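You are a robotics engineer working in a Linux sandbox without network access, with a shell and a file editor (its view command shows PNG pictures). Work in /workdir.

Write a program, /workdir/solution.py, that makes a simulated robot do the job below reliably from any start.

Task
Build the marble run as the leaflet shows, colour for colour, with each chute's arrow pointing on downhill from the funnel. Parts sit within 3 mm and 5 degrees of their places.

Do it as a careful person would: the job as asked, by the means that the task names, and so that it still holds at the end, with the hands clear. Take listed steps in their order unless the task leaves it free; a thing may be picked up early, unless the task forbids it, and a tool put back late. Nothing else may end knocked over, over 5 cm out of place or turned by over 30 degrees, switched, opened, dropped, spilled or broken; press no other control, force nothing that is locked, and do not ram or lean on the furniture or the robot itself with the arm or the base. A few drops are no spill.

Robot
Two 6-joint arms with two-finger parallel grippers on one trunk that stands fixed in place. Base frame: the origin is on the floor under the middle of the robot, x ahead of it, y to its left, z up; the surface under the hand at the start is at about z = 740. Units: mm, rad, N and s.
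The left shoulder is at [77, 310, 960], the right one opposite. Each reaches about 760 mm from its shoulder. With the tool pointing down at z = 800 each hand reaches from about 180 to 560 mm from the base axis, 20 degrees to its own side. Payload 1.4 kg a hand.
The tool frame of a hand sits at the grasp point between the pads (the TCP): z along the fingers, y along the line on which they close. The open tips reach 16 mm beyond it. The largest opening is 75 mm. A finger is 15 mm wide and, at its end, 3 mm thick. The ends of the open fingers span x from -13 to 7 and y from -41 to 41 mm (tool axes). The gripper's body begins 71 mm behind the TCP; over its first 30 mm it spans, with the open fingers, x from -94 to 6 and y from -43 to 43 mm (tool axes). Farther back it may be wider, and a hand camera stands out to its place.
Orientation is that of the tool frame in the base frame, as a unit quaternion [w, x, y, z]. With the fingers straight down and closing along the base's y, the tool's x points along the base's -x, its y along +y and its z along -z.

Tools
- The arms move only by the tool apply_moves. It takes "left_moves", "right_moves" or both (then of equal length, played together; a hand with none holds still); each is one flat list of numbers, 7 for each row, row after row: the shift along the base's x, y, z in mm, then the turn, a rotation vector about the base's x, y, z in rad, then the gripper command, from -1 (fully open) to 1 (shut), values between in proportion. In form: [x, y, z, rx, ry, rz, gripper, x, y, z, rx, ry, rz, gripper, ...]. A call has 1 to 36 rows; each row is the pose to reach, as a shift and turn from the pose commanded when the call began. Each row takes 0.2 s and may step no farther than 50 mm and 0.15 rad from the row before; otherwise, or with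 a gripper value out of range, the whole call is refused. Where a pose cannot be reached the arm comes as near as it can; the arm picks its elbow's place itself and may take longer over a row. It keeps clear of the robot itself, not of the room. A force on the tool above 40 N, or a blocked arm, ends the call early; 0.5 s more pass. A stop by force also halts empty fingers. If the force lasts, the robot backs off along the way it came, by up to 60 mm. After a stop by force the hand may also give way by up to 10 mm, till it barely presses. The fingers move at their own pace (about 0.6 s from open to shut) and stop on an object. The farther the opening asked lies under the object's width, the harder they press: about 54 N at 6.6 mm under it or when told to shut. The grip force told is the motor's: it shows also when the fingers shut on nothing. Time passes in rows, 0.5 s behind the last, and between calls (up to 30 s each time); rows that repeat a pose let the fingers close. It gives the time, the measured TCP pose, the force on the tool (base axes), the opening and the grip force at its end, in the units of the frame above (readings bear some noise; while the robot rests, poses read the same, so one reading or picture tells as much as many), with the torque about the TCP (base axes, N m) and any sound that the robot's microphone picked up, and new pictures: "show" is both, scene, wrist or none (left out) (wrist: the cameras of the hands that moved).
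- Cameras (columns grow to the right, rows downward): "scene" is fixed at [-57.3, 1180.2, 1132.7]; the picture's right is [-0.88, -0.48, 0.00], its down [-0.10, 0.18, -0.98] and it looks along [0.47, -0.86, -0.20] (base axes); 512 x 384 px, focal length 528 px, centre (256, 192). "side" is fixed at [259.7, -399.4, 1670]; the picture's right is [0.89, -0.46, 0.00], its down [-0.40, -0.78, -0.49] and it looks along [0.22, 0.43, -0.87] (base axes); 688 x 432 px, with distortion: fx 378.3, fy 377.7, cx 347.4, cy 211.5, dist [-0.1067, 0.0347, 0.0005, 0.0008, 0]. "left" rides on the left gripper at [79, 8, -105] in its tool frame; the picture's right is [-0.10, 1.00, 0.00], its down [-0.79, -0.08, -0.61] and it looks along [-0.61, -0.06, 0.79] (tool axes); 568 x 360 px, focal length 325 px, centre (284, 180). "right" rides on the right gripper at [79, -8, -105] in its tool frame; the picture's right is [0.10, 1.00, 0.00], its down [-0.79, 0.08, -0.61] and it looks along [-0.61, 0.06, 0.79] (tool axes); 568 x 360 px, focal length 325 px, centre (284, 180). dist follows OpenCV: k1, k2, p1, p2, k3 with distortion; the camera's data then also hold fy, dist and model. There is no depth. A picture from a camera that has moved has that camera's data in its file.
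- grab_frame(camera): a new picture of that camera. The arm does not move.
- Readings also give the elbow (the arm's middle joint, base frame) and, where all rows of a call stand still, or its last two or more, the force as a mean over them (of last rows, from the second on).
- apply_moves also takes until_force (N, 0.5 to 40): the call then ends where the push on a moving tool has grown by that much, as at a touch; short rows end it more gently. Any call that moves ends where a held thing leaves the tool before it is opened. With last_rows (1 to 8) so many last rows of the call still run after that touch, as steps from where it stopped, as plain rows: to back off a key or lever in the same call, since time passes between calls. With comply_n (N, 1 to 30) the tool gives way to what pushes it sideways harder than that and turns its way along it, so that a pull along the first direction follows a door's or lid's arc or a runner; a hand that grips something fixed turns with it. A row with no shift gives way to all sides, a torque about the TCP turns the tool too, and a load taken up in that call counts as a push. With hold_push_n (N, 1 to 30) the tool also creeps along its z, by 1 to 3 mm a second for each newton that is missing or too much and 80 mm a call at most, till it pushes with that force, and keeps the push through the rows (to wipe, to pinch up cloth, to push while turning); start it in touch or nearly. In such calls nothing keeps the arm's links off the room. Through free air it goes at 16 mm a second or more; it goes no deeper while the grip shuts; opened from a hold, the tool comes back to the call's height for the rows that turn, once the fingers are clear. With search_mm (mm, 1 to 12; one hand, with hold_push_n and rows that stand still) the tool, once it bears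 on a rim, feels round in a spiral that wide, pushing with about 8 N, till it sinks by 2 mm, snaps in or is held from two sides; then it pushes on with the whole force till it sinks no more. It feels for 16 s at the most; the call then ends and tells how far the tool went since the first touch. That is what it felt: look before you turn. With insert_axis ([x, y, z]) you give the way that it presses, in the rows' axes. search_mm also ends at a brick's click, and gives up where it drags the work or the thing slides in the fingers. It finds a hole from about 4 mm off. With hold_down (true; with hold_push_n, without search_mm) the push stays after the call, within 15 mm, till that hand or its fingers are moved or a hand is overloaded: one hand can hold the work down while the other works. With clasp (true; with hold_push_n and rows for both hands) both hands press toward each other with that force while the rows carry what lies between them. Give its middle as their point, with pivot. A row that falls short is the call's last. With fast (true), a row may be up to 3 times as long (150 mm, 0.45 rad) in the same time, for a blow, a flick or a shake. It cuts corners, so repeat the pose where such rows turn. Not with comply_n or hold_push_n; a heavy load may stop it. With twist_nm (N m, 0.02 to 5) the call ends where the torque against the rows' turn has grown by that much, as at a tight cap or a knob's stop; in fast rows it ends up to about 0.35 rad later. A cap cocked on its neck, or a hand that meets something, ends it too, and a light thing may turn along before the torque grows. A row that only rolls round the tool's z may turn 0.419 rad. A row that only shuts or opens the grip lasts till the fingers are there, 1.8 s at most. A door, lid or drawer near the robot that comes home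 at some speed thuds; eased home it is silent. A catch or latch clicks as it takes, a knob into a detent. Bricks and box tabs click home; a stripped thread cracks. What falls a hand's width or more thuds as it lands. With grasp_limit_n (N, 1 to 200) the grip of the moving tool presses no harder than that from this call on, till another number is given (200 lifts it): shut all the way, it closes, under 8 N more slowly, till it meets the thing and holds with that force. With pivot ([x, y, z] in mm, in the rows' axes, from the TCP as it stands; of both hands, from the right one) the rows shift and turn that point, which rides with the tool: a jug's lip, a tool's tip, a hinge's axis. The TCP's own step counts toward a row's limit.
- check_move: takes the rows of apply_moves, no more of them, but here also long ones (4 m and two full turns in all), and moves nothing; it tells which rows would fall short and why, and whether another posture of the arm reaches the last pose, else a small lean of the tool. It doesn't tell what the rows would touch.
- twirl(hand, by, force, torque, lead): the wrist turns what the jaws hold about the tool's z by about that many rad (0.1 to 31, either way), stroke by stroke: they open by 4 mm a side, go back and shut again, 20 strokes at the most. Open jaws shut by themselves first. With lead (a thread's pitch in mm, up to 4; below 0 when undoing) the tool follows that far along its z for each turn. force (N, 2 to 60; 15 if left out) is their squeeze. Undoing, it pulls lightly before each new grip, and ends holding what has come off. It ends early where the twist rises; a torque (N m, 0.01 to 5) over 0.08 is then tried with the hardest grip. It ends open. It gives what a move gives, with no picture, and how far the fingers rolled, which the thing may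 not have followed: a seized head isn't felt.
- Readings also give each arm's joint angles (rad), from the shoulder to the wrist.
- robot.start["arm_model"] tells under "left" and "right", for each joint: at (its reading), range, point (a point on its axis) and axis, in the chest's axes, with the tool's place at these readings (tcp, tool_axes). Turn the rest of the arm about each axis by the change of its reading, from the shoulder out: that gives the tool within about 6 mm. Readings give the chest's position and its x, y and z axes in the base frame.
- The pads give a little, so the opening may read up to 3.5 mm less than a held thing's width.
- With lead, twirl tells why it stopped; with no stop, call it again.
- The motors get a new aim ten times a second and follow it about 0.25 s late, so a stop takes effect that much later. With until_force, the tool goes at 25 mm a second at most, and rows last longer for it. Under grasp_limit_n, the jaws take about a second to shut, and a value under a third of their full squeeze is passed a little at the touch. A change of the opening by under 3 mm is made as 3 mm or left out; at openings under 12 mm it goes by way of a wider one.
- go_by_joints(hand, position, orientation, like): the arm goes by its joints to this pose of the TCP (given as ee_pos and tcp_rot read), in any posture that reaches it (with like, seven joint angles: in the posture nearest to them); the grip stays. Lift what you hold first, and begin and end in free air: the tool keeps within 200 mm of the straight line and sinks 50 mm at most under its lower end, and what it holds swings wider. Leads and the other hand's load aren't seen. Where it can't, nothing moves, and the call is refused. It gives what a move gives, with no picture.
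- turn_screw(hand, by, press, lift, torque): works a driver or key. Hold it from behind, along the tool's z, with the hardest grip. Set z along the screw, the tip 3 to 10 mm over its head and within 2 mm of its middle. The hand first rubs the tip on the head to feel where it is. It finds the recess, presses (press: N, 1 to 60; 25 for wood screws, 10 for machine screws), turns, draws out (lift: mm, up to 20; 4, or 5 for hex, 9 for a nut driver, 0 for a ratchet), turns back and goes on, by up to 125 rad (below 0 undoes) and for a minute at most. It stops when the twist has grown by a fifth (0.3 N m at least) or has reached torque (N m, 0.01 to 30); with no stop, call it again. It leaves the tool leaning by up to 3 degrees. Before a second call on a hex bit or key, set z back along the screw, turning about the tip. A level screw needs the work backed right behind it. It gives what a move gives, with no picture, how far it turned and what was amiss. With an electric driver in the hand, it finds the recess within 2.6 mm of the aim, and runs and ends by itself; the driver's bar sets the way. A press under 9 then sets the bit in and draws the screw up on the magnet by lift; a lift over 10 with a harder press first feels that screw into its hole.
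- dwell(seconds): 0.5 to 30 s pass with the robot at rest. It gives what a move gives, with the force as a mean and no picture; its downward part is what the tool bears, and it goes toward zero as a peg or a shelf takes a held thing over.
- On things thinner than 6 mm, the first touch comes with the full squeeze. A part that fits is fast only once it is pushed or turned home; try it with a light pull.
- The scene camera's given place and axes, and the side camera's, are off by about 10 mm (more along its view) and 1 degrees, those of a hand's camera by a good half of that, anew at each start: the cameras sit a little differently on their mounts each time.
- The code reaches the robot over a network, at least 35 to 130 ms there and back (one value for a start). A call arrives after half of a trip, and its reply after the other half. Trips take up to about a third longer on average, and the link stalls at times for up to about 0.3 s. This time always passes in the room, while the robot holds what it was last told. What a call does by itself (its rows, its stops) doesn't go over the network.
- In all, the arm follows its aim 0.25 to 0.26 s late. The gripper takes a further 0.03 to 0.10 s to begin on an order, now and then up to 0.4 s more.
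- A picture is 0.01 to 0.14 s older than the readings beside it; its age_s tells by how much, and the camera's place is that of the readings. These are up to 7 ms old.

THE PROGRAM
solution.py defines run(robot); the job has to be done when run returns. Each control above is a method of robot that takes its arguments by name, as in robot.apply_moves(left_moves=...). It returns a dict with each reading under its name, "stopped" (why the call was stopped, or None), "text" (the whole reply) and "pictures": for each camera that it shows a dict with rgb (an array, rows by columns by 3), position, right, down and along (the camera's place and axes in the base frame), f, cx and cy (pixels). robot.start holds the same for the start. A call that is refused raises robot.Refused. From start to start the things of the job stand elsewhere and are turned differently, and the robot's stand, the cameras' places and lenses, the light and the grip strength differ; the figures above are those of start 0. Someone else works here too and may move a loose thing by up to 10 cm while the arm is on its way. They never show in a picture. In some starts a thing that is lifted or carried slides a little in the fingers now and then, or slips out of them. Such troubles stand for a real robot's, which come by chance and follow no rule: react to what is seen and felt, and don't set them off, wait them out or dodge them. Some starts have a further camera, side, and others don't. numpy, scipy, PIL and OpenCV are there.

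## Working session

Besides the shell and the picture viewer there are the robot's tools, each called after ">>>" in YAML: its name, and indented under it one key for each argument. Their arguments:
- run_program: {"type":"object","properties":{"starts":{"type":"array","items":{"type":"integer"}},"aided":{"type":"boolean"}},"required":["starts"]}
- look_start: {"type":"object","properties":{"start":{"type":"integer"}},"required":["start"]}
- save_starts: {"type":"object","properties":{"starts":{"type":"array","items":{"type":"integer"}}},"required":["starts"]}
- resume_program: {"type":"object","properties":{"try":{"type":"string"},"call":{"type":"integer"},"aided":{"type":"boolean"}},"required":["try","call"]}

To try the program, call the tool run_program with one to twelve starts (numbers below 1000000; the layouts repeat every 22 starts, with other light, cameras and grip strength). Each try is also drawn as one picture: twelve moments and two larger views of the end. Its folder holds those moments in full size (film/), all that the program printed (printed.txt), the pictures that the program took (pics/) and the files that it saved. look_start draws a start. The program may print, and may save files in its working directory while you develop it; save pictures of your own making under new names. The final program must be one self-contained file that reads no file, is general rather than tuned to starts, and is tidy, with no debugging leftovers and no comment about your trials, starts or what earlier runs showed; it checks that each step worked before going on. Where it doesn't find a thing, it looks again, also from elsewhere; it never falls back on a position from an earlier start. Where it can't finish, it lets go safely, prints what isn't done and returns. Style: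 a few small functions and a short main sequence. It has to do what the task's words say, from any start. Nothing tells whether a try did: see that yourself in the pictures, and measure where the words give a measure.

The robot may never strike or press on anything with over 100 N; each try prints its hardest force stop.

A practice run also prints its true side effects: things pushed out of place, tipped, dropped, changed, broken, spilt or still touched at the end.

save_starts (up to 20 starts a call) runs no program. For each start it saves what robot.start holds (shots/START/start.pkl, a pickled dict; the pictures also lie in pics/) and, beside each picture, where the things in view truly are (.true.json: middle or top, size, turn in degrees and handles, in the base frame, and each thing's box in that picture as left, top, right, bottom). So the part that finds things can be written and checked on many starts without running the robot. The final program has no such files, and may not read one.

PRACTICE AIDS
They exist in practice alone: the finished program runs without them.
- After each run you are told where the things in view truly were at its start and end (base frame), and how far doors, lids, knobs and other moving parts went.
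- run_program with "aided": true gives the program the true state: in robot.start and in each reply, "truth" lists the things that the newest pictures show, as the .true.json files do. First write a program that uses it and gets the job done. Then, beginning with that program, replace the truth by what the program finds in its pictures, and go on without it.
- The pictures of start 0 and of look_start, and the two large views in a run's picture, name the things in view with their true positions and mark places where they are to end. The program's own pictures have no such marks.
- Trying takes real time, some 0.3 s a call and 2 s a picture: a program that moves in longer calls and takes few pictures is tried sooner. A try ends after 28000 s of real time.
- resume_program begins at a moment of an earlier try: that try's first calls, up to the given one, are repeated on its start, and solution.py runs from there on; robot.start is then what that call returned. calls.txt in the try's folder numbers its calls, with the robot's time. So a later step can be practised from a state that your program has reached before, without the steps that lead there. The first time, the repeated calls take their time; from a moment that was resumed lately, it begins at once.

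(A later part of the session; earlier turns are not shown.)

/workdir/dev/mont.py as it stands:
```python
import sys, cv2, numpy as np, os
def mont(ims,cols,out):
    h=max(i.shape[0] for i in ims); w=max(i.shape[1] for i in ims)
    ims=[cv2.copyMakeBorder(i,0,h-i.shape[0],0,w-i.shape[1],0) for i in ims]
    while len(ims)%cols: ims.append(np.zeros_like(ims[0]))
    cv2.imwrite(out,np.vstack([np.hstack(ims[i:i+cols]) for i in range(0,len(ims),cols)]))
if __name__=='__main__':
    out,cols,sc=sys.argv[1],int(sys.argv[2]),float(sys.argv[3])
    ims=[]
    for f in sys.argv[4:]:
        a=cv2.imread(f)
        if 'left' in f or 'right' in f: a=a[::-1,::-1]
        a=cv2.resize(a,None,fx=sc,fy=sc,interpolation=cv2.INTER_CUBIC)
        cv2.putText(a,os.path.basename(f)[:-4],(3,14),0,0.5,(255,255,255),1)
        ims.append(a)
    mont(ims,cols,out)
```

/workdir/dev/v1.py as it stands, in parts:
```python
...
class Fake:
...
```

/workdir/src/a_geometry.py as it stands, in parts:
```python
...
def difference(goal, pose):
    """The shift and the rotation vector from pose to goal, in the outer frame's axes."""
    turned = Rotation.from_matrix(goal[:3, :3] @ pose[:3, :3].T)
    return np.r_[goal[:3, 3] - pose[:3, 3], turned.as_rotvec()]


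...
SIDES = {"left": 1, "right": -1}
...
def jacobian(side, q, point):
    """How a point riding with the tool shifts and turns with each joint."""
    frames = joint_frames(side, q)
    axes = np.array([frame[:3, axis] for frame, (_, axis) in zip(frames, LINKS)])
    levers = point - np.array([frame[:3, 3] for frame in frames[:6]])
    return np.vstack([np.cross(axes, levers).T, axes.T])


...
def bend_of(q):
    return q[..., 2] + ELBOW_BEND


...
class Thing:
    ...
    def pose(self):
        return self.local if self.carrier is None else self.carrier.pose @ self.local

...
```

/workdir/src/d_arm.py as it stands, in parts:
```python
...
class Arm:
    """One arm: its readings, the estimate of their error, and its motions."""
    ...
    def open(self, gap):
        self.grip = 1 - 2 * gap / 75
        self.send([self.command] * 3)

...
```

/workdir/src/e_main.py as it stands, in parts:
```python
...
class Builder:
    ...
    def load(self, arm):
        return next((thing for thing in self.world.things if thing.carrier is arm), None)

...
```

```bash
cd /workdir && export OPENBLAS_NUM_THREADS=1; cat > dev/m4.py <<'E'
from v1 import *
D=pickle.load(open('tmp/err.pkl','rb'))+[d for d in pickle.load(open('tmp/err2.pkl','rb')) if bend_of(d['q'])>.45]
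from itertools import groupby
key=lambda d:(int(d['run'].split('start')[1]),d['h'])
for k,g in groupby(sorted(D,key=key),key=key):
    g=list(g); E=np.array([difference(d['true'],d['read']) for d in g]); T=np.array([d['read'] for d in g]); Q=np.array([d['q'] for d in g])
    rt=np.einsum('nji,nj->ni',T[:,:3,:3],E[:,3:]); ok=(abs(rt[:,1]-np.median(rt[:,1]))<.012)&(bend_of(Q)>.4)
    _,u=np.unique(np.round(Q/.05),axis=0,return_index=True); ok&=np.isin(np.arange(len(g)),u)
    E,T,Q,rt=E[ok],T[ok],Q[ok],rt[ok]; n=len(E)
    if n<11: continue
    P=(T[:,:3,3]-(450,200*SIDES[k[1]],900))/100; I=np.tile(np.eye(3),(n,1,1)); R=T[:,:3,:3]
    lin=np.concatenate([I*P[:,j,None,None] for j in range(3)],2); diag=I*P[:,None,:]; iso=P[:,:,None]; rot=np.stack([np.cross(np.eye(3)[j],P) for j in range(3)],2)
    Jq=np.array([jacobian(k[1],q,t[:3,3])[:3] for q,t in zip(Q,T)])/100
    M=dict(c=[I],ct=[I,R],iso=[I,R,iso],rot=[I,R,rot],diag=[I,R,diag],lin=[I,lin],lint=[I,R,lin],J=[I,Jq],JR=[I,R,Jq])
    out=[]
    for name,m in M.items():
        A=np.concatenate(m,2).reshape(3*n,-1); x=np.linalg.solve(A.T@A+.01*np.eye(A.shape[1]),A.T@E[:,:3].ravel()); r=E[:,:3].ravel()-A@x
        out.append('%s %.1f'%(name,np.sqrt(r@r/(3*n-A.shape[1]))))
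        if name=='lint': xs=x
    print(k,n,'rot',np.degrees(rt.mean(0)),np.degrees(rt.std(0)),*out); print('      c',xs[:3],'tool',xs[3:6],'A',xs[6:].reshape(3,3).T.tolist().__repr__()[:0],*xs[6:].reshape(3,3).T)
E
python dev/m4.py
```

```text
(0, 'left') 11 rot [-1.1 -0.3  2.7] [0.3 0.3 0.1] c 0.9 ct 0.8 iso 0.9 rot 0.8 diag 0.8 lin 0.7 lint 0.7 J 0.8 JR 0.8
      c [-3.2 -0.5 -1.7] tool [-2.   0.8 -0.1] A  [-0.9 -0.4  0.3] [-0.  -0.4  1. ] [0.3 0.6 0.6]
(1, 'left') 25 rot [ 0.7  2.3 -1.5] [0.4 0.2 0.4] c 3.1 ct 1.9 iso 1.5 rot 1.9 diag 1.1 lin 1.2 lint 0.9 J 1.1 JR 1.1
      c [ 2.7  4.  -2.5] tool [ 4.8 -1.6  0.3] A  [-0.8 -0.  -0.3] [-0.7 -3.1  0. ] [-1.5  0.  -0. ]
(1, 'right') 17 rot [0.7 5.4 2.3] [0.8 0.2 0.3] c 5.4 ct 2.9 iso 2.7 rot 2.4 diag 2.2 lin 2.3 lint 1.7 J 1.4 JR 1.4
      c [ 8.2  0.  -0.5] tool [14.3 -3.4  3.2] A  [-1.9 -0.   0.7] [-0.9 -3.5  1.3] [-0.9 -1.7  1.4]
(3, 'left') 14 rot [ 0.1  3.3 -0.4] [0.5 0.3 0.3] c 3.2 ct 1.7 iso 1.6 rot 1.6 diag 1.2 lin 1.4 lint 1.2 J 1.0 JR 1.0
      c [ 5.3  2.8 -6.1] tool [ 7.  -2.3 -2.7] A  [-0.6 -0.4 -0.5] [ 0.9 -2.2  0.7] [-1.3 -0.1  1.2]
(12, 'left') 19 rot [-0.4  2.1  2. ] [0.3 0.2 0.3] c 2.6 ct 1.3 iso 1.2 rot 0.9 diag 1.1 lin 1.3 lint 0.9 J 1.1 JR 1.0
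      c [ 5.4 -0.9 -3.7] tool [ 8.   2.2 -2.5] A  [ 0.3  0.1 -0.3] [ 1.3 -0.8 -0.2] [-0.2  0.7  0.3]
(12, 'right') 15 rot [-1.6 -0.8 -2.2] [0.2 0.3 0.2] c 1.8 ct 1.6 iso 1.6 rot 1.0 diag 1.3 lin 0.8 lint 0.8 J 1.1 JR 1.1
      c [-3.6  1.3 -0.4] tool [-1.7 -2.  -2.3] A  [0.2 0.6 0.3] [ 0.  -2.   0.7] [-0.2 -1.8  0.3]
(20, 'left') 13 rot [ 1.4 -0.1 -4.9] [0.1 0.3 0.1] c 1.4 ct 1.1 iso 1.0 rot 1.0 diag 1.0 lin 0.8 lint 0.7 J 0.8 JR 0.8
      c [-0.7  3.4 -0.8] tool [ 1.2 -3.7 -0.9] A  [0.4 0.4 0.4] [ 1.7 -0.7  0.1] [0.1 0.7 0.1]
(20, 'right') 13 rot [ 0.4 -0.6 -2. ] [0.2 0.2 0.1] c 1.0 ct 1.0 iso 1.0 rot 0.9 diag 1.0 lin 1.0 lint 1.0 J 1.0 JR 1.0
      c [-2.5  2.6  0.4] tool [-0.1 -3.4  0.9] A  [-0.4 -0.2 -0.4] [-0.  -0.3 -0.4] [ 0.2 -0.7  0.2]
```

```bash
cd /workdir && export OPENBLAS_NUM_THREADS=1; cat > dev/m5.py <<'E'
from v1 import *
D=pickle.load(open('tmp/err.pkl','rb'))+[d for d in pickle.load(open('tmp/err2.pkl','rb')) if bend_of(d['q'])>.45]
from itertools import groupby
key=lambda d:(int(d['run'].split('start')[1]),d['h'])
for k,g in groupby(sorted(D,key=key),key=key):
    g=list(g); E=np.array([difference(d['true'],d['read']) for d in g]); T=np.array([d['read'] for d in g]); Q=np.array([d['q'] for d in g])
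    rt=np.einsum('nji,nj->ni',T[:,:3,:3],E[:,3:]); ok=(abs(rt[:,1]-np.median(rt[:,1]))<.012)&(bend_of(Q)>.4)
    _,u=np.unique(np.round(Q/.05),axis=0,return_index=True); ok&=np.isin(np.arange(len(g)),u)
    E,T,Q,rt=E[ok],T[ok],Q[ok],rt[ok]; n=len(E)
    if n<6: continue
    W=np.r_[1,1,1,200,200,200]; J=np.array([jacobian(k[1],q,t[:3,3]) for q,t in zip(Q,T)]); I=np.tile(np.eye(6,3),(n,1,1)); R=T[:,:3,:3]
    TR=np.concatenate([0*R,R],1); TP=np.concatenate([R,0*R],1); BR=np.tile(np.eye(6)[:,3:],(n,1,1))
    out=[]
    for name,m,sd in (('Jc',[J,I],[.1]*6+[30]*3),('tool+c',[TR,TP,I],[.1]*3+[30]*6),('Jc+toolrot',[J,I,TR],[.1]*6+[30]*3+[.1]*3),('Jc+tool',[J,I,TR,TP],[.1]*6+[30]*3+[.1]*3+[30]*3)):
        A=(np.concatenate(m,2)*W[:,None]).reshape(6*n,-1); y=(E*W).ravel(); x=np.linalg.solve(A.T@A+np.diag(1/np.square(sd)),A.T@y); r=(y-A@x).reshape(n,6)/W*np.sqrt(6*n/(6*n-len(x)))
        out.append('%s %.1f %.2f'%(name,np.sqrt((r[:,:3]**2).mean()),np.degrees(np.sqrt((r[:,3:]**2).mean()))))
        if name=='Jc': xs=x
    a=Arm(Fake(pickle.load(open(f'shots/{k[0]}/start.pkl','rb'))),k[1])
    print(k,n,*out,'| dq',np.degrees(xs[:6]),'c',xs[6:],'at start',jacobian(k[1],a.reading,a.pose[:3,3])[:3]@xs[:6]+xs[6:])
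E
python dev/m5.py
```

```text
(0, 'left') 11 Jc 0.9 0.26 tool+c 0.8 0.26 Jc+toolrot 0.8 0.24 Jc+tool 0.7 0.25 | dq [-0.4  0.1  0.6 -0.9  1.2 -2.4] c [-2.8 -2.1  2.1] at start [-2.2  2.2 -0.5]
(0, 'right') 9 Jc 1.1 0.27 tool+c 0.9 0.29 Jc+toolrot 1.0 0.29 Jc+tool 0.9 0.28 | dq [ 0.1  0.  -0.   0.1 -0.7 -3.1] c [-1.2 -1.4 -1.5] at start [-1.  -0.6 -1.5]
(1, 'left') 25 Jc 1.4 0.19 tool+c 1.9 0.35 Jc+toolrot 1.2 0.20 Jc+tool 1.1 0.18 | dq [-0.  -0.4  0.5  2.4 -0.6  1.6] c [ 9.9  4.3 -3.3] at start [ 0.3 -4.6 -2. ]
(1, 'right') 17 Jc 2.1 0.21 tool+c 2.9 0.52 Jc+toolrot 1.6 0.27 Jc+tool 1.6 0.21 | dq [-0.4  1.1 -1.   5.5 -0.7 -1.9] c [14.9  0.8 -1.6] at start [-1.4 -8.4 -0.3]
(3, 'left') 14 Jc 1.3 0.29 tool+c 1.7 0.42 Jc+toolrot 1.0 0.30 Jc+tool 1.0 0.30 | dq [-0.  -0.   0.2  3.2 -0.1  0.4] c [10.9  0.9 -2.5] at start [-1.4 -6.9 -1. ]
(3, 'right') 10 Jc 1.3 0.27 tool+c 1.6 0.40 Jc+toolrot 1.0 0.30 Jc+tool 0.9 0.24 | dq [-0.4  1.1 -0.7 -4.5 -0.6  1.9] c [-24.4   3.6   6.3] at start [ -8.3 -13.7   1.8]
(12, 'left') 19 Jc 1.4 0.26 tool+c 1.2 0.30 Jc+toolrot 1.2 0.28 Jc+tool 1.0 0.23 | dq [ 0.1 -0.1  0.1  2.2  0.3 -2. ] c [ 6.7 -1.5 -2.8] at start [-2.5 -4.  -1.3]
(12, 'right') 15 Jc 1.5 0.22 tool+c 1.5 0.24 Jc+toolrot 1.2 0.27 Jc+tool 1.1 0.22 | dq [-1.1  0.5  0.2 -1.3  2.1  3.2] c [-7.5  0.5  3.7] at start [-3.2 -3.4 -0.8]
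(14, 'left') 7 Jc 1.2 0.18 tool+c 1.0 0.29 Jc+toolrot 1.0 0.21 Jc+tool 0.9 0.19 | dq [ 0.3  0.1 -0.   3.  -1.4 -1.5] c [10.5  1.5 -2.4] at start [ 1.  -6.1 -1.3]
(14, 'right') 6 Jc 1.5 0.37 tool+c 1.4 0.41 Jc+toolrot 1.1 0.36 Jc+tool 1.1 0.34 | dq [-0.3  0.5 -0.  -2.2  1.1  0.6] c [-11.1  -1.2   3.9] at start [-3.2  4.3  0.8]
(17, 'left') 6 Jc 1.4 0.22 tool+c 2.1 0.58 Jc+toolrot 1.2 0.28 Jc+tool 1.2 0.25 | dq [-0.2  0.4 -0.3  4.3  1.1 -4.1] c [14.3 -3.  -3.3] at start [-0.6 -7.2 -1.1]
(17, 'right') 6 Jc 1.4 0.22 tool+c 1.3 0.26 Jc+toolrot 1.1 0.25 Jc+tool 1.1 0.19 | dq [-0.3 -0.1  0.2  3.   1.1  2.2] c [11.3 -0.9 -2.6] at start [ 1.1  7.  -1.8]
(20, 'left') 13 Jc 0.9 0.13 tool+c 1.0 0.21 Jc+toolrot 0.8 0.14 Jc+tool 0.8 0.14 | dq [ 0.5 -0.4  0.6 -0.1 -1.6  4.4] c [ 0.4  4.5 -0.4] at start [-0.4 -2.4 -1.7]
(20, 'right') 13 Jc 1.1 0.20 tool+c 1.0 0.21 Jc+toolrot 1.0 0.21 Jc+tool 1.0 0.21 | dq [-0.   0.1 -0.2 -0.4 -0.4  2. ] c [-4.4  1.3 -1.4] at start [-3.3 -2.7 -1.2]
(26, 'left') 9 Jc 0.8 0.22 tool+c 1.8 0.36 Jc+toolrot 0.8 0.20 Jc+tool 0.8 0.21 | dq [-0.   0.1  0.4 -3.4  0.1 -0. ] c [-14.3   0.6   3.3] at start [-3.7  7.6 -0.4]
(26, 'right') 7 Jc 1.4 0.24 tool+c 3.1 0.58 Jc+toolrot 1.4 0.26 Jc+tool 1.1 0.26 | dq [-1.3  0.9 -1.   3.2  1.8  1.5] c [ 5.2  2.7 -1.1] at start [-2.8  6.6  0.2]
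```

```bash
cd /workdir/runs/015_start1 && python ../../dev/mont.py ../../tmp/a.png 3 1.0 v003.jpg v004.jpg v005.jpg v006.jpg v008.jpg v009.jpg v011.jpg v012.jpg v015.jpg; cd ..; grep -v "move" 015_start3/ev.txt | grep -v "^  look" | cut -c1-200 | head -70
```

```text
errors [ 20.5 -14.3  -1.3   0.3   3.1   1.1] [ 8.6 -9.   4.   0.6 -4.2 -0.6] 13
PLAN t160 call 67 red column(502,209,740) left cost 9 pitch 38 z 39 to [643.7  89.6 760.8] (('red',), 0) margins 0.83 0.58
   homed 1.5 [ 0.5  0.8 -2. ]
   picked gap 35.0
   homed 0.8 [0.3 0.7 0.5]
   CARRIED red column(641,90,760) seated [-0.2 -0.6 -0.8]
PLAN t314 call 140 blue column(492,273,740) left cost 10 pitch 48 z 37 to [642.1 -20.6 760.6] (('blue',), 0) margins 0.56 0.50
   homed 1.3 [ 1.2 -0.3 -0. ]
   picked gap 34.7
   homed 0.9 [ 0.   0.8 -0.7]
   homed 0.4 [0.1 0.  1.4]
   homed 2.5 [ 2.3 -0.3  3.7]
   homed 2.5 [ 1.2 -1.3  5.6]
TROUBLE the blue column does not go down
   homed 2.0 [ 0.3 -1.9  1.8]
PLAN t411 call 201 blue column(450,-29,739) left cost 10 pitch 48 z 37 to [642.2 -22.3 760.5] (('blue',), 0) margins 0.89 0.49
   homed 0.9 [-0.  -0.9 -0.2]
   picked gap 34.4
   homed 1.7 [ 1.5 -0.7  1.6]
   homed 0.6 [-0.5 -0.1  1.2]
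   homed 0.7 [ 0.5 -0.4  1.3]
   homed 0.6 [-0.3  0.1  1.5]
TROUBLE the blue column does not go down
   homed 2.1 [-0.7 -2.   0.6]
PLAN t492 call 262 blue column(511,-97,740) right cost 10 pitch 45 z 50 to [642.3 -21.4 760.5] (('blue',), 0) margins 1.05 0.42
   homed 1.3 [-0.1 -0.1 -2.1]
   picked gap 34.2
   homed 0.6 [-0.1  0.1  1.9]
   CARRIED blue column(644,-22,760) seated [ 0.4 -0.1 -0.3]
PLAN t538 call 286 yellow column(531,-322,739) right cost 10 pitch 31 z 39 to [534.8 -21.1 760.7] (('yellow',), 0) margins 1.15 0.72
TROUBLE the yellow column is not where it was
PLAN t673 call 345 green column(561,205,740) left cost 9 pitch 31 z 39 to [535.6  89.  761.1] (('green',), 0) margins 1.21 1.15
   homed 0.9 [-0.3 -0.3  1.3]
   picked gap 33.9
   homed 0.8 [ 0.7  0.2 -0.6]
   CARRIED green column(535,89,760) seated [-0.3 -0.4 -0.9]
TROUBLE no part can be brought to its place
TROUBLE no part can be brought to its place
TROUBLE no part can be brought to its place
TROUBLE no part can be brought to its place
Traceback (most recent call last):
  File "solution.py", line 1484, in build
    self.carry(*self.plan())
                ~~~~~~~~~^^
  File "solution.py", line 1566, in g
    r = f(s, *a, **k); say(s, r, *a, **k); return r
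  File "solution.py", line 1474, in plan
    raise Trouble("no part can be brought to its place")
<run_path>.Trouble: no part can be brought to its place

During handling of the above exception, another exception occurred:

Traceback (most recent call last):
  File "solution.py", line 1593, in run
    try: _run(r)
         ~~~~^^^
  File "solution.py", line 1499, in run
    builder.build()
    ~~~~~~~~~~~~~^^
  File "solution.py", line 1487, in build
    self.recover()
    ~~~~~~~~~~~~^^
  File "solution.py", line 1587, in recover
    if b.troubles > int(globals().get('MAXT', 6)): raise SystemError('too many troubles')
                                                   ^^^^^^^^^^^^^^^^^^^^^^^^^^^^^^^^^^^^^^
SystemError: too many troubles
```

View /workdir/tmp/a.png

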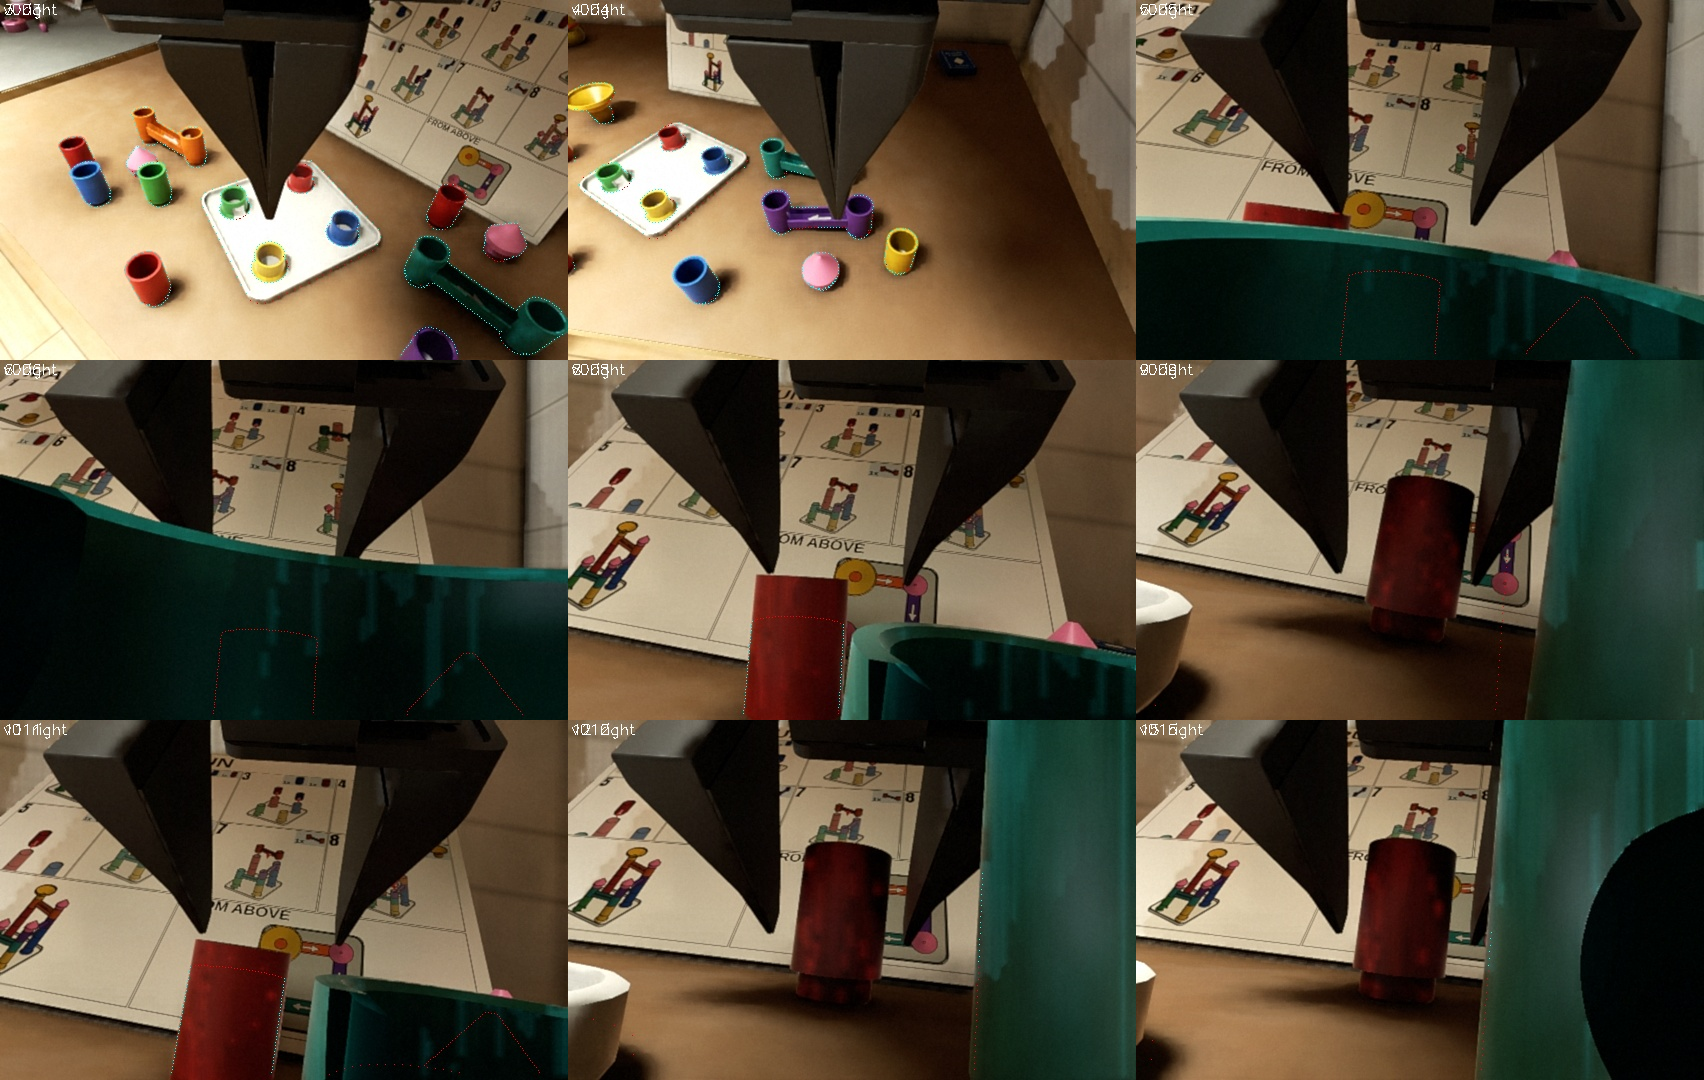

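```bash
cd /workdir && wc -l src/*.py dev/*.py && cat src/a_geometry.py
```

```text
   297 src/a_geometry.py
   586 src/b_vision.py
   204 src/c_planning.py
   161 src/d_arm.py
   257 src/e_main.py
    11 dev/an3.py
    32 dev/c1.py
    26 dev/c2.py
    30 dev/c3.py
    15 dev/c4.py
     6 dev/d1.py
    24 dev/e1.py
    31 dev/e2.py
    19 dev/e3.py
    26 dev/e4.py
    18 dev/e5.py
    18 dev/e6.py
    30 dev/e7.py
    24 dev/e8.py
    55 dev/explib.py
    10 dev/f1.py
    12 dev/f2.py
    22 dev/f3.py
    85 dev/f4.py
    20 dev/k1.py
    29 dev/k2.py
    50 dev/kin.py
    19 dev/lay.py
   176 dev/lib1.py
     9 dev/m1.py
     9 dev/m2.py
    11 dev/m3.py
    20 dev/m4.py
    19 dev/m5.py
    16 dev/mont.py
     9 dev/ov.py
    38 dev/p1.py
    11 dev/p2.py
    44 dev/replay.py
    26 dev/t1.py
    82 dev/t2.py
    33 dev/t3.py
    21 dev/top.py
    40 dev/v1.py
    23 dev/v2.py
    23 dev/v3.py
   127 dev/vis0.py
    92 dev/wrap.py
  2946 total
"""Builds the marble run of the leaflet with two arms and their hand cameras.

Units are mm and rad. A pose is a 4 x 4 matrix; most geometry also takes stacks of poses.
"""
from collections import Counter, namedtuple
from functools import lru_cache
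from itertools import product

import cv2
import numpy as np
from scipy.linalg import block_diag
from scipy.optimize import least_squares
from scipy.spatial.transform import Rotation

TABLE = 740.0
SOCKETS = {"red": (-55, 55), "blue": (55, 55), "yellow": (55, -55), "green": (-55, -55)}
FIRST_FOOT, STOREY, SPIGOT = 20.0, 48.0, 10.0

# A place of the leaflet: the part, the towers it stands in (a chute's arrow points from the
# first to the second) and its storey.
Place = namedtuple("Place", "colour kind towers storey")
LEAFLET = [
    [Place(colour, "column", (colour,), 0) for colour in ("red", "blue", "yellow", "green")],
    [Place("blue", "column", ("blue",), 1), Place("red", "column", ("red",), 1)],
    [Place("teal", "chute", ("yellow", "green"), 1)],
    [Place("red", "column", ("red",), 2)],
    [Place("purple", "chute", ("blue", "yellow"), 2)],
    [Place("orange", "chute", ("red", "blue"), 3)],
    [Place("pink", "turret", ("blue",), 4), Place("pink", "turret", ("green",), 2),
     Place("pink", "turret", ("yellow",), 3), Place("yellow", "funnel", ("red",), 4)],
]


# ---------------------------------------------------------------- poses

X, Y, Z = 0, 1, 2


def shift(offset):
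    offset = np.asarray(offset, float)
    pose = np.tile(np.eye(4), offset.shape[:-1] + (1, 1))
    pose[..., :3, 3] = offset
    return pose


def turn(axis, angle):
    pose = np.tile(np.eye(4), np.shape(angle) + (1, 1))
    i, j = (axis + 1) % 3, (axis + 2) % 3
    pose[..., i, i] = pose[..., j, j] = np.cos(angle)
    pose[..., j, i], pose[..., i, j] = np.sin(angle), -np.sin(angle)
    return pose


def twist(motion):
    """The pose for a shift and a rotation vector."""
    pose = shift(motion[:3])
    pose[:3, :3] = Rotation.from_rotvec(motion[3:6]).as_matrix()
    return pose


def difference(goal, pose):
    """The shift and the rotation vector from pose to goal, in the outer frame's axes."""
    turned = Rotation.from_matrix(goal[:3, :3] @ pose[:3, :3].T)
    return np.r_[goal[:3, 3] - pose[:3, 3], turned.as_rotvec()]


def moved(pose, points):
    return np.asarray(points) @ np.swapaxes(pose[..., :3, :3], -1, -2) + pose[..., None, :3, 3]


def raised(pose, height):
    return shift((0, 0, height)) @ pose


def aim(heading, pitch):
    """The tool pointing down, then leaning forward by pitch, its jaws closing level."""
    return turn(Z, heading) @ turn(Y, np.pi - pitch)


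inverse, norm = np.linalg.inv, np.linalg.norm


# ---------------------------------------------------------------- the arm

SIDES = {"left": 1, "right": -1}
LINKS = [((0, 0, 0), Z), ((20, 0, 0), Y), ((0, 0, 264), Y), ((245, 0, 60), Y),
         ((0, 0, -74.3), X), ((0, 0, 0), Z)]
FLANGE = turn(Y, np.pi) @ shift((44, 0, 166))
UPPER_ARM, FOREARM, ELBOW_BEND, LEAST_BEND = 264.0, np.hypot(245, 60), np.arctan2(245, 60), 0.12
LIMITS = np.array([[-2.4, -1.5, LEAST_BEND - ELBOW_BEND, -3.08, -1.5, -2.03],
                   [2.4, 2.0, 1.45, -0.05, 1.5, 2.03]])


def shoulder(side):
    return np.array([60.0, 300.0 * SIDES[side], 960.0])


def joint_frames(side, q):
    """The poses of the six joints and of the tool."""
    frames = [shift(shoulder(side))]
    for i, (offset, axis) in enumerate(LINKS):
        frames.append(frames[-1] @ shift(offset) @ turn(axis, q[..., i]))
    return frames[1:] + [frames[-1] @ FLANGE]


def tool_pose(side, q):
    return joint_frames(side, q)[-1]


def jacobian(side, q, point):
    """How a point riding with the tool shifts and turns with each joint."""
    frames = joint_frames(side, q)
    axes = np.array([frame[:3, axis] for frame, (_, axis) in zip(frames, LINKS)])
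    levers = point - np.array([frame[:3, 3] for frame in frames[:6]])
    return np.vstack([np.cross(axes, levers).T, axes.T])


def solve_joints(side, pose, least_bend=LEAST_BEND):
    """The joint angles for a pose, with the elbow all but straight where it is out of reach."""
    wrist = pose @ inverse(FLANGE)
    x, y, z = np.moveaxis(wrist[..., :3, 3] - shoulder(side), -1, 0)
    heading = np.arctan2(y, x)
    m = turn(Z, -heading) @ wrist
    lean = np.arctan2(m[..., 0, 2], m[..., 2, 2])
    out, up = np.hypot(x, y) - 20 + 74.3 * np.sin(lean), z + 74.3 * np.cos(lean)
    cosine = (out ** 2 + up ** 2 - UPPER_ARM ** 2 - FOREARM ** 2) / (2 * UPPER_ARM * FOREARM)
    bend = np.maximum(np.arccos(np.clip(cosine, -1, 1)), least_bend)
    lift = np.arctan2(out, up) - np.arctan2(FOREARM * np.sin(bend),
                                            UPPER_ARM + FOREARM * np.cos(bend))
    elbow = bend - ELBOW_BEND
    return np.stack([heading, lift, elbow, lean - lift - elbow,
                     -np.arcsin(np.clip(m[..., 1, 2], -1, 1)),
                     np.arctan2(m[..., 1, 0], m[..., 1, 1])], -1)


def bend_of(q):
    return q[..., 2] + ELBOW_BEND


def leeway(q):
    """How far the joints are from the nearest of their limits."""
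    return np.minimum(q - LIMITS[0], LIMITS[1] - q).min(-1)


# The outline of a finger in the tool frame, with y counted from its pad.
FINGER = np.array([[-48.3, 1.8, -33.6], [-6.4, -0.3, 13.7], [4.7, 0.2, 15.4], [5.5, 2.4, 15.2],
                   [5.7, 7.3, -12.3], [5.8, 23.7, -51.8]])


def nominal_mount(side):
    """The hand camera in the tool frame: x right, y down, z along its view."""
    s = SIDES[side]
    axes = [[-0.1 * s, 0.995, 0], [-0.787, -0.08 * s, -0.611], [-0.608, -0.0615 * s, 0.791]]
    pose = shift((79, 7.8 * s, -104.7))
    pose[:3, :3] = Rotation.from_matrix(np.transpose(axes)).as_matrix()
    return pose


def both_fingers(points, gap):
    points = points + (0, gap / 2, 0)
    return np.vstack([points, points * (1, -1, 1)])


def along(corners, counts):
    """Points spread over the sides of a chain of corners."""
    corners = np.asarray(corners, float)
    return np.vstack([a + (np.arange(n)[:, None] + 0.5) / max(n, 1) * (b - a)
                      for a, b, n in zip(corners, corners[1:], counts)])


def grid(*ranges):
    return np.stack(np.meshgrid(*ranges, indexing="ij"), -1).reshape(-1, len(ranges)).astype(float)


def hand_points(mount, gap):
    """Points on the outside of the fingers, gripper, camera and wrist, in the tool frame."""
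    finger = np.vstack([FINGER[1:], along(FINGER, (5, 0, 0, 2, 3)),
                        [(-6, 2.5, 13), (-18, 5, -3), (-30, 9, -18), (-48, 12, -34),
                         (-66, 14, -56), (-28, 20, -52)]])
    body = grid((-94, -69, -44, -19, 6), (-43, -22, 0, 22, 43), (-66,))
    sides = grid((-94, -44, 6), (-45, 0, 45), (-101, -140))
    wrist = grid((-125, -85, -5), (-38, 0, 38), (-150, -200))
    camera = moved(mount, grid((-13, 0, 13), (-13, 13), (-27, -14, -1)))
    stalk = along([(6, 0, -116), camera.mean(0)], (4,)) + (0, 0, 4)
    return np.vstack([both_fingers(finger, gap), body, sides, wrist, camera, stalk])


def forearm_points(side, q):
    """Points on the lower side of the forearm and of the wrist's motors."""
    frames = joint_frames(side, q)
    return np.concatenate([moved(frames[2], grid((80, 130, 180, 230, 280), (-35, 0, 35), (22,))),
                           moved(frames[3], grid((-40, 40), (-40, 0, 40), (-40, -100)))], -2)


# ---------------------------------------------------------------- the parts

RING = np.linspace(0, 2 * np.pi, 48, endpoint=False)
TUBE, PLUG = 17.6, 14.3


def lathe(profile, x=0, y=0):
    return np.vstack([np.c_[x + r * np.cos(RING), y + r * np.sin(RING), np.full(len(RING), z)]
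                      for r, z in profile])


def stem(top, x=0):
    return [lathe([(PLUG, 0), (PLUG, SPIGOT)], x), lathe([(TUBE, SPIGOT), (TUBE, top)], x)]


def trough(start, end):
    return np.array([(x, y, z - 0.131 * x) for x in (start, end) for y in (-12.5, 12.5)
                     for z in (19.2, 32.8)])


# The convex pieces of each kind of part; z runs up from its foot, a chute's arrow along x.
SHAPES = {
    "column": stem(58),
    "turret": stem(22) + [lathe([(21.9, 22), (21.9, 30.3), (2.1, 55.8)])],
    "funnel": stem(34) + [lathe([(TUBE, 34), (39.5, 50), (39.5, 57.6)])],
    "chute": stem(58, -55) + stem(58, 55) + [trough(-42, 0), trough(0, 42)],
}
PLATE = moved(turn(Z, np.arange(4) * np.pi / 2), np.vstack(
    [lathe([(18, 0), (18, 14.5)], 76.3, 76.3)[np.tile(RING < 1.6, 2)],
     grid((94.3,), np.linspace(-70, 70, 15), (0, 14.5))])).reshape(-1, 3)
FEET = {kind: np.array([(-55.0, 0, 0), (55.0, 0, 0)] if kind == "chute" else [(0.0, 0, 0)])
        for kind in SHAPES}

# Each kind as short upright drums (x, y, z, radius, half height), for keeping clear of it.
DRUMS = {
    "column": [(0, 0, z, TUBE, 7) for z in (7, 22, 37, 51)],
    "turret": [(0, 0, 9, TUBE, 9), (0, 0, 26, 22, 5), (0, 0, 36, 17, 5), (0, 0, 48, 9, 8)],
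    "funnel": [(0, 0, 9, TUBE, 9), (0, 0, 27, TUBE, 9), (0, 0, 41, 30, 5), (0, 0, 52, 39.5, 6)],
    "chute": [(x, 0, z, TUBE, 7) for x in (-55, 55) for z in (7, 22, 37, 51)]
             + [(x, 0, 26 - 0.131 * x, 13.5, 7) for x in range(-33, 34, 11)],
    "base": [(x, y, 7, 26, 7.5) for x, y in grid(*[np.linspace(-72, 72, 6)] * 2)]
            + [(x, y, 15, TUBE, 15) for x, y in SOCKETS.values()],
}


def seat(place):
    """The pose of a place in the frame of the base."""
    first, last = np.array(SOCKETS[place.towers[0]]), np.array(SOCKETS[place.towers[-1]])
    x, y = last - first
    return shift((*(first + last) / 2, FIRST_FOOT + STOREY * place.storey)) @ turn(Z, np.arctan2(y, x))


def coloured_pieces(colour, kind):
    if kind != "base":
        return [(colour, piece) for piece in SHAPES[kind]]
    sockets = [(name, lathe(profile, *at)) for name, at in SOCKETS.items()
               for profile in ([(22.3, 3.4), (TUBE, 7.5)], [(TUBE, 7.5), (TUBE, 29.8)])]
    return [("pale", PLATE)] + sockets


def turned_like(kind, pose, model):
    """Of the poses in which a part looks and fits the same, the one turned most like the model."""
    m = pose[:3, :3].T @ model[:3, :3]
    return pose if kind == "chute" else pose @ turn(Z, np.arctan2(m[1, 0] - m[0, 1], m[0, 0] + m[1, 1]))


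def on_table(kind, pose):
    """The pose shifted up or down till the part touches the table."""
    points = PLATE if kind == "base" else np.vstack(SHAPES[kind])
    return raised(pose, TABLE - moved(pose, points)[:, Z].min())


class Thing:
    """A part or the base. Its pose is kept in the frame of what carries it: the table (None),
    the base or an arm."""

    def __init__(self, colour, kind, pose):
        self.colour, self.kind, self.local = colour, kind, pose
        self.pieces = coloured_pieces(colour, kind)
        self.carrier = self.place = self.held = None
        self.plugged = False
        self.change, self.seen, self.arrow = np.zeros(6), 0, 0.0

    @property
    def pose(self):
        return self.local if self.carrier is None else self.carrier.pose @ self.local

    def visible_pieces(self):
        hidden = self.plugged or self.place is not None
        return [(colour, piece) for colour, piece in self.pieces if not hidden or piece[:, Z].min() > 0]

    def motion(self):
        """The twist about the origin that each element of a correction gives the thing."""
        axes, position = self.pose[:3, :3], self.pose[:3, 3]
        return np.block([[axes, np.cross(position, axes.T).T], [np.zeros((3, 3)), axes]])

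    def correct(self, change):
        self.local = self.local @ twist(change)

    def __str__(self):
        return f"{self.colour} {self.kind}"
```

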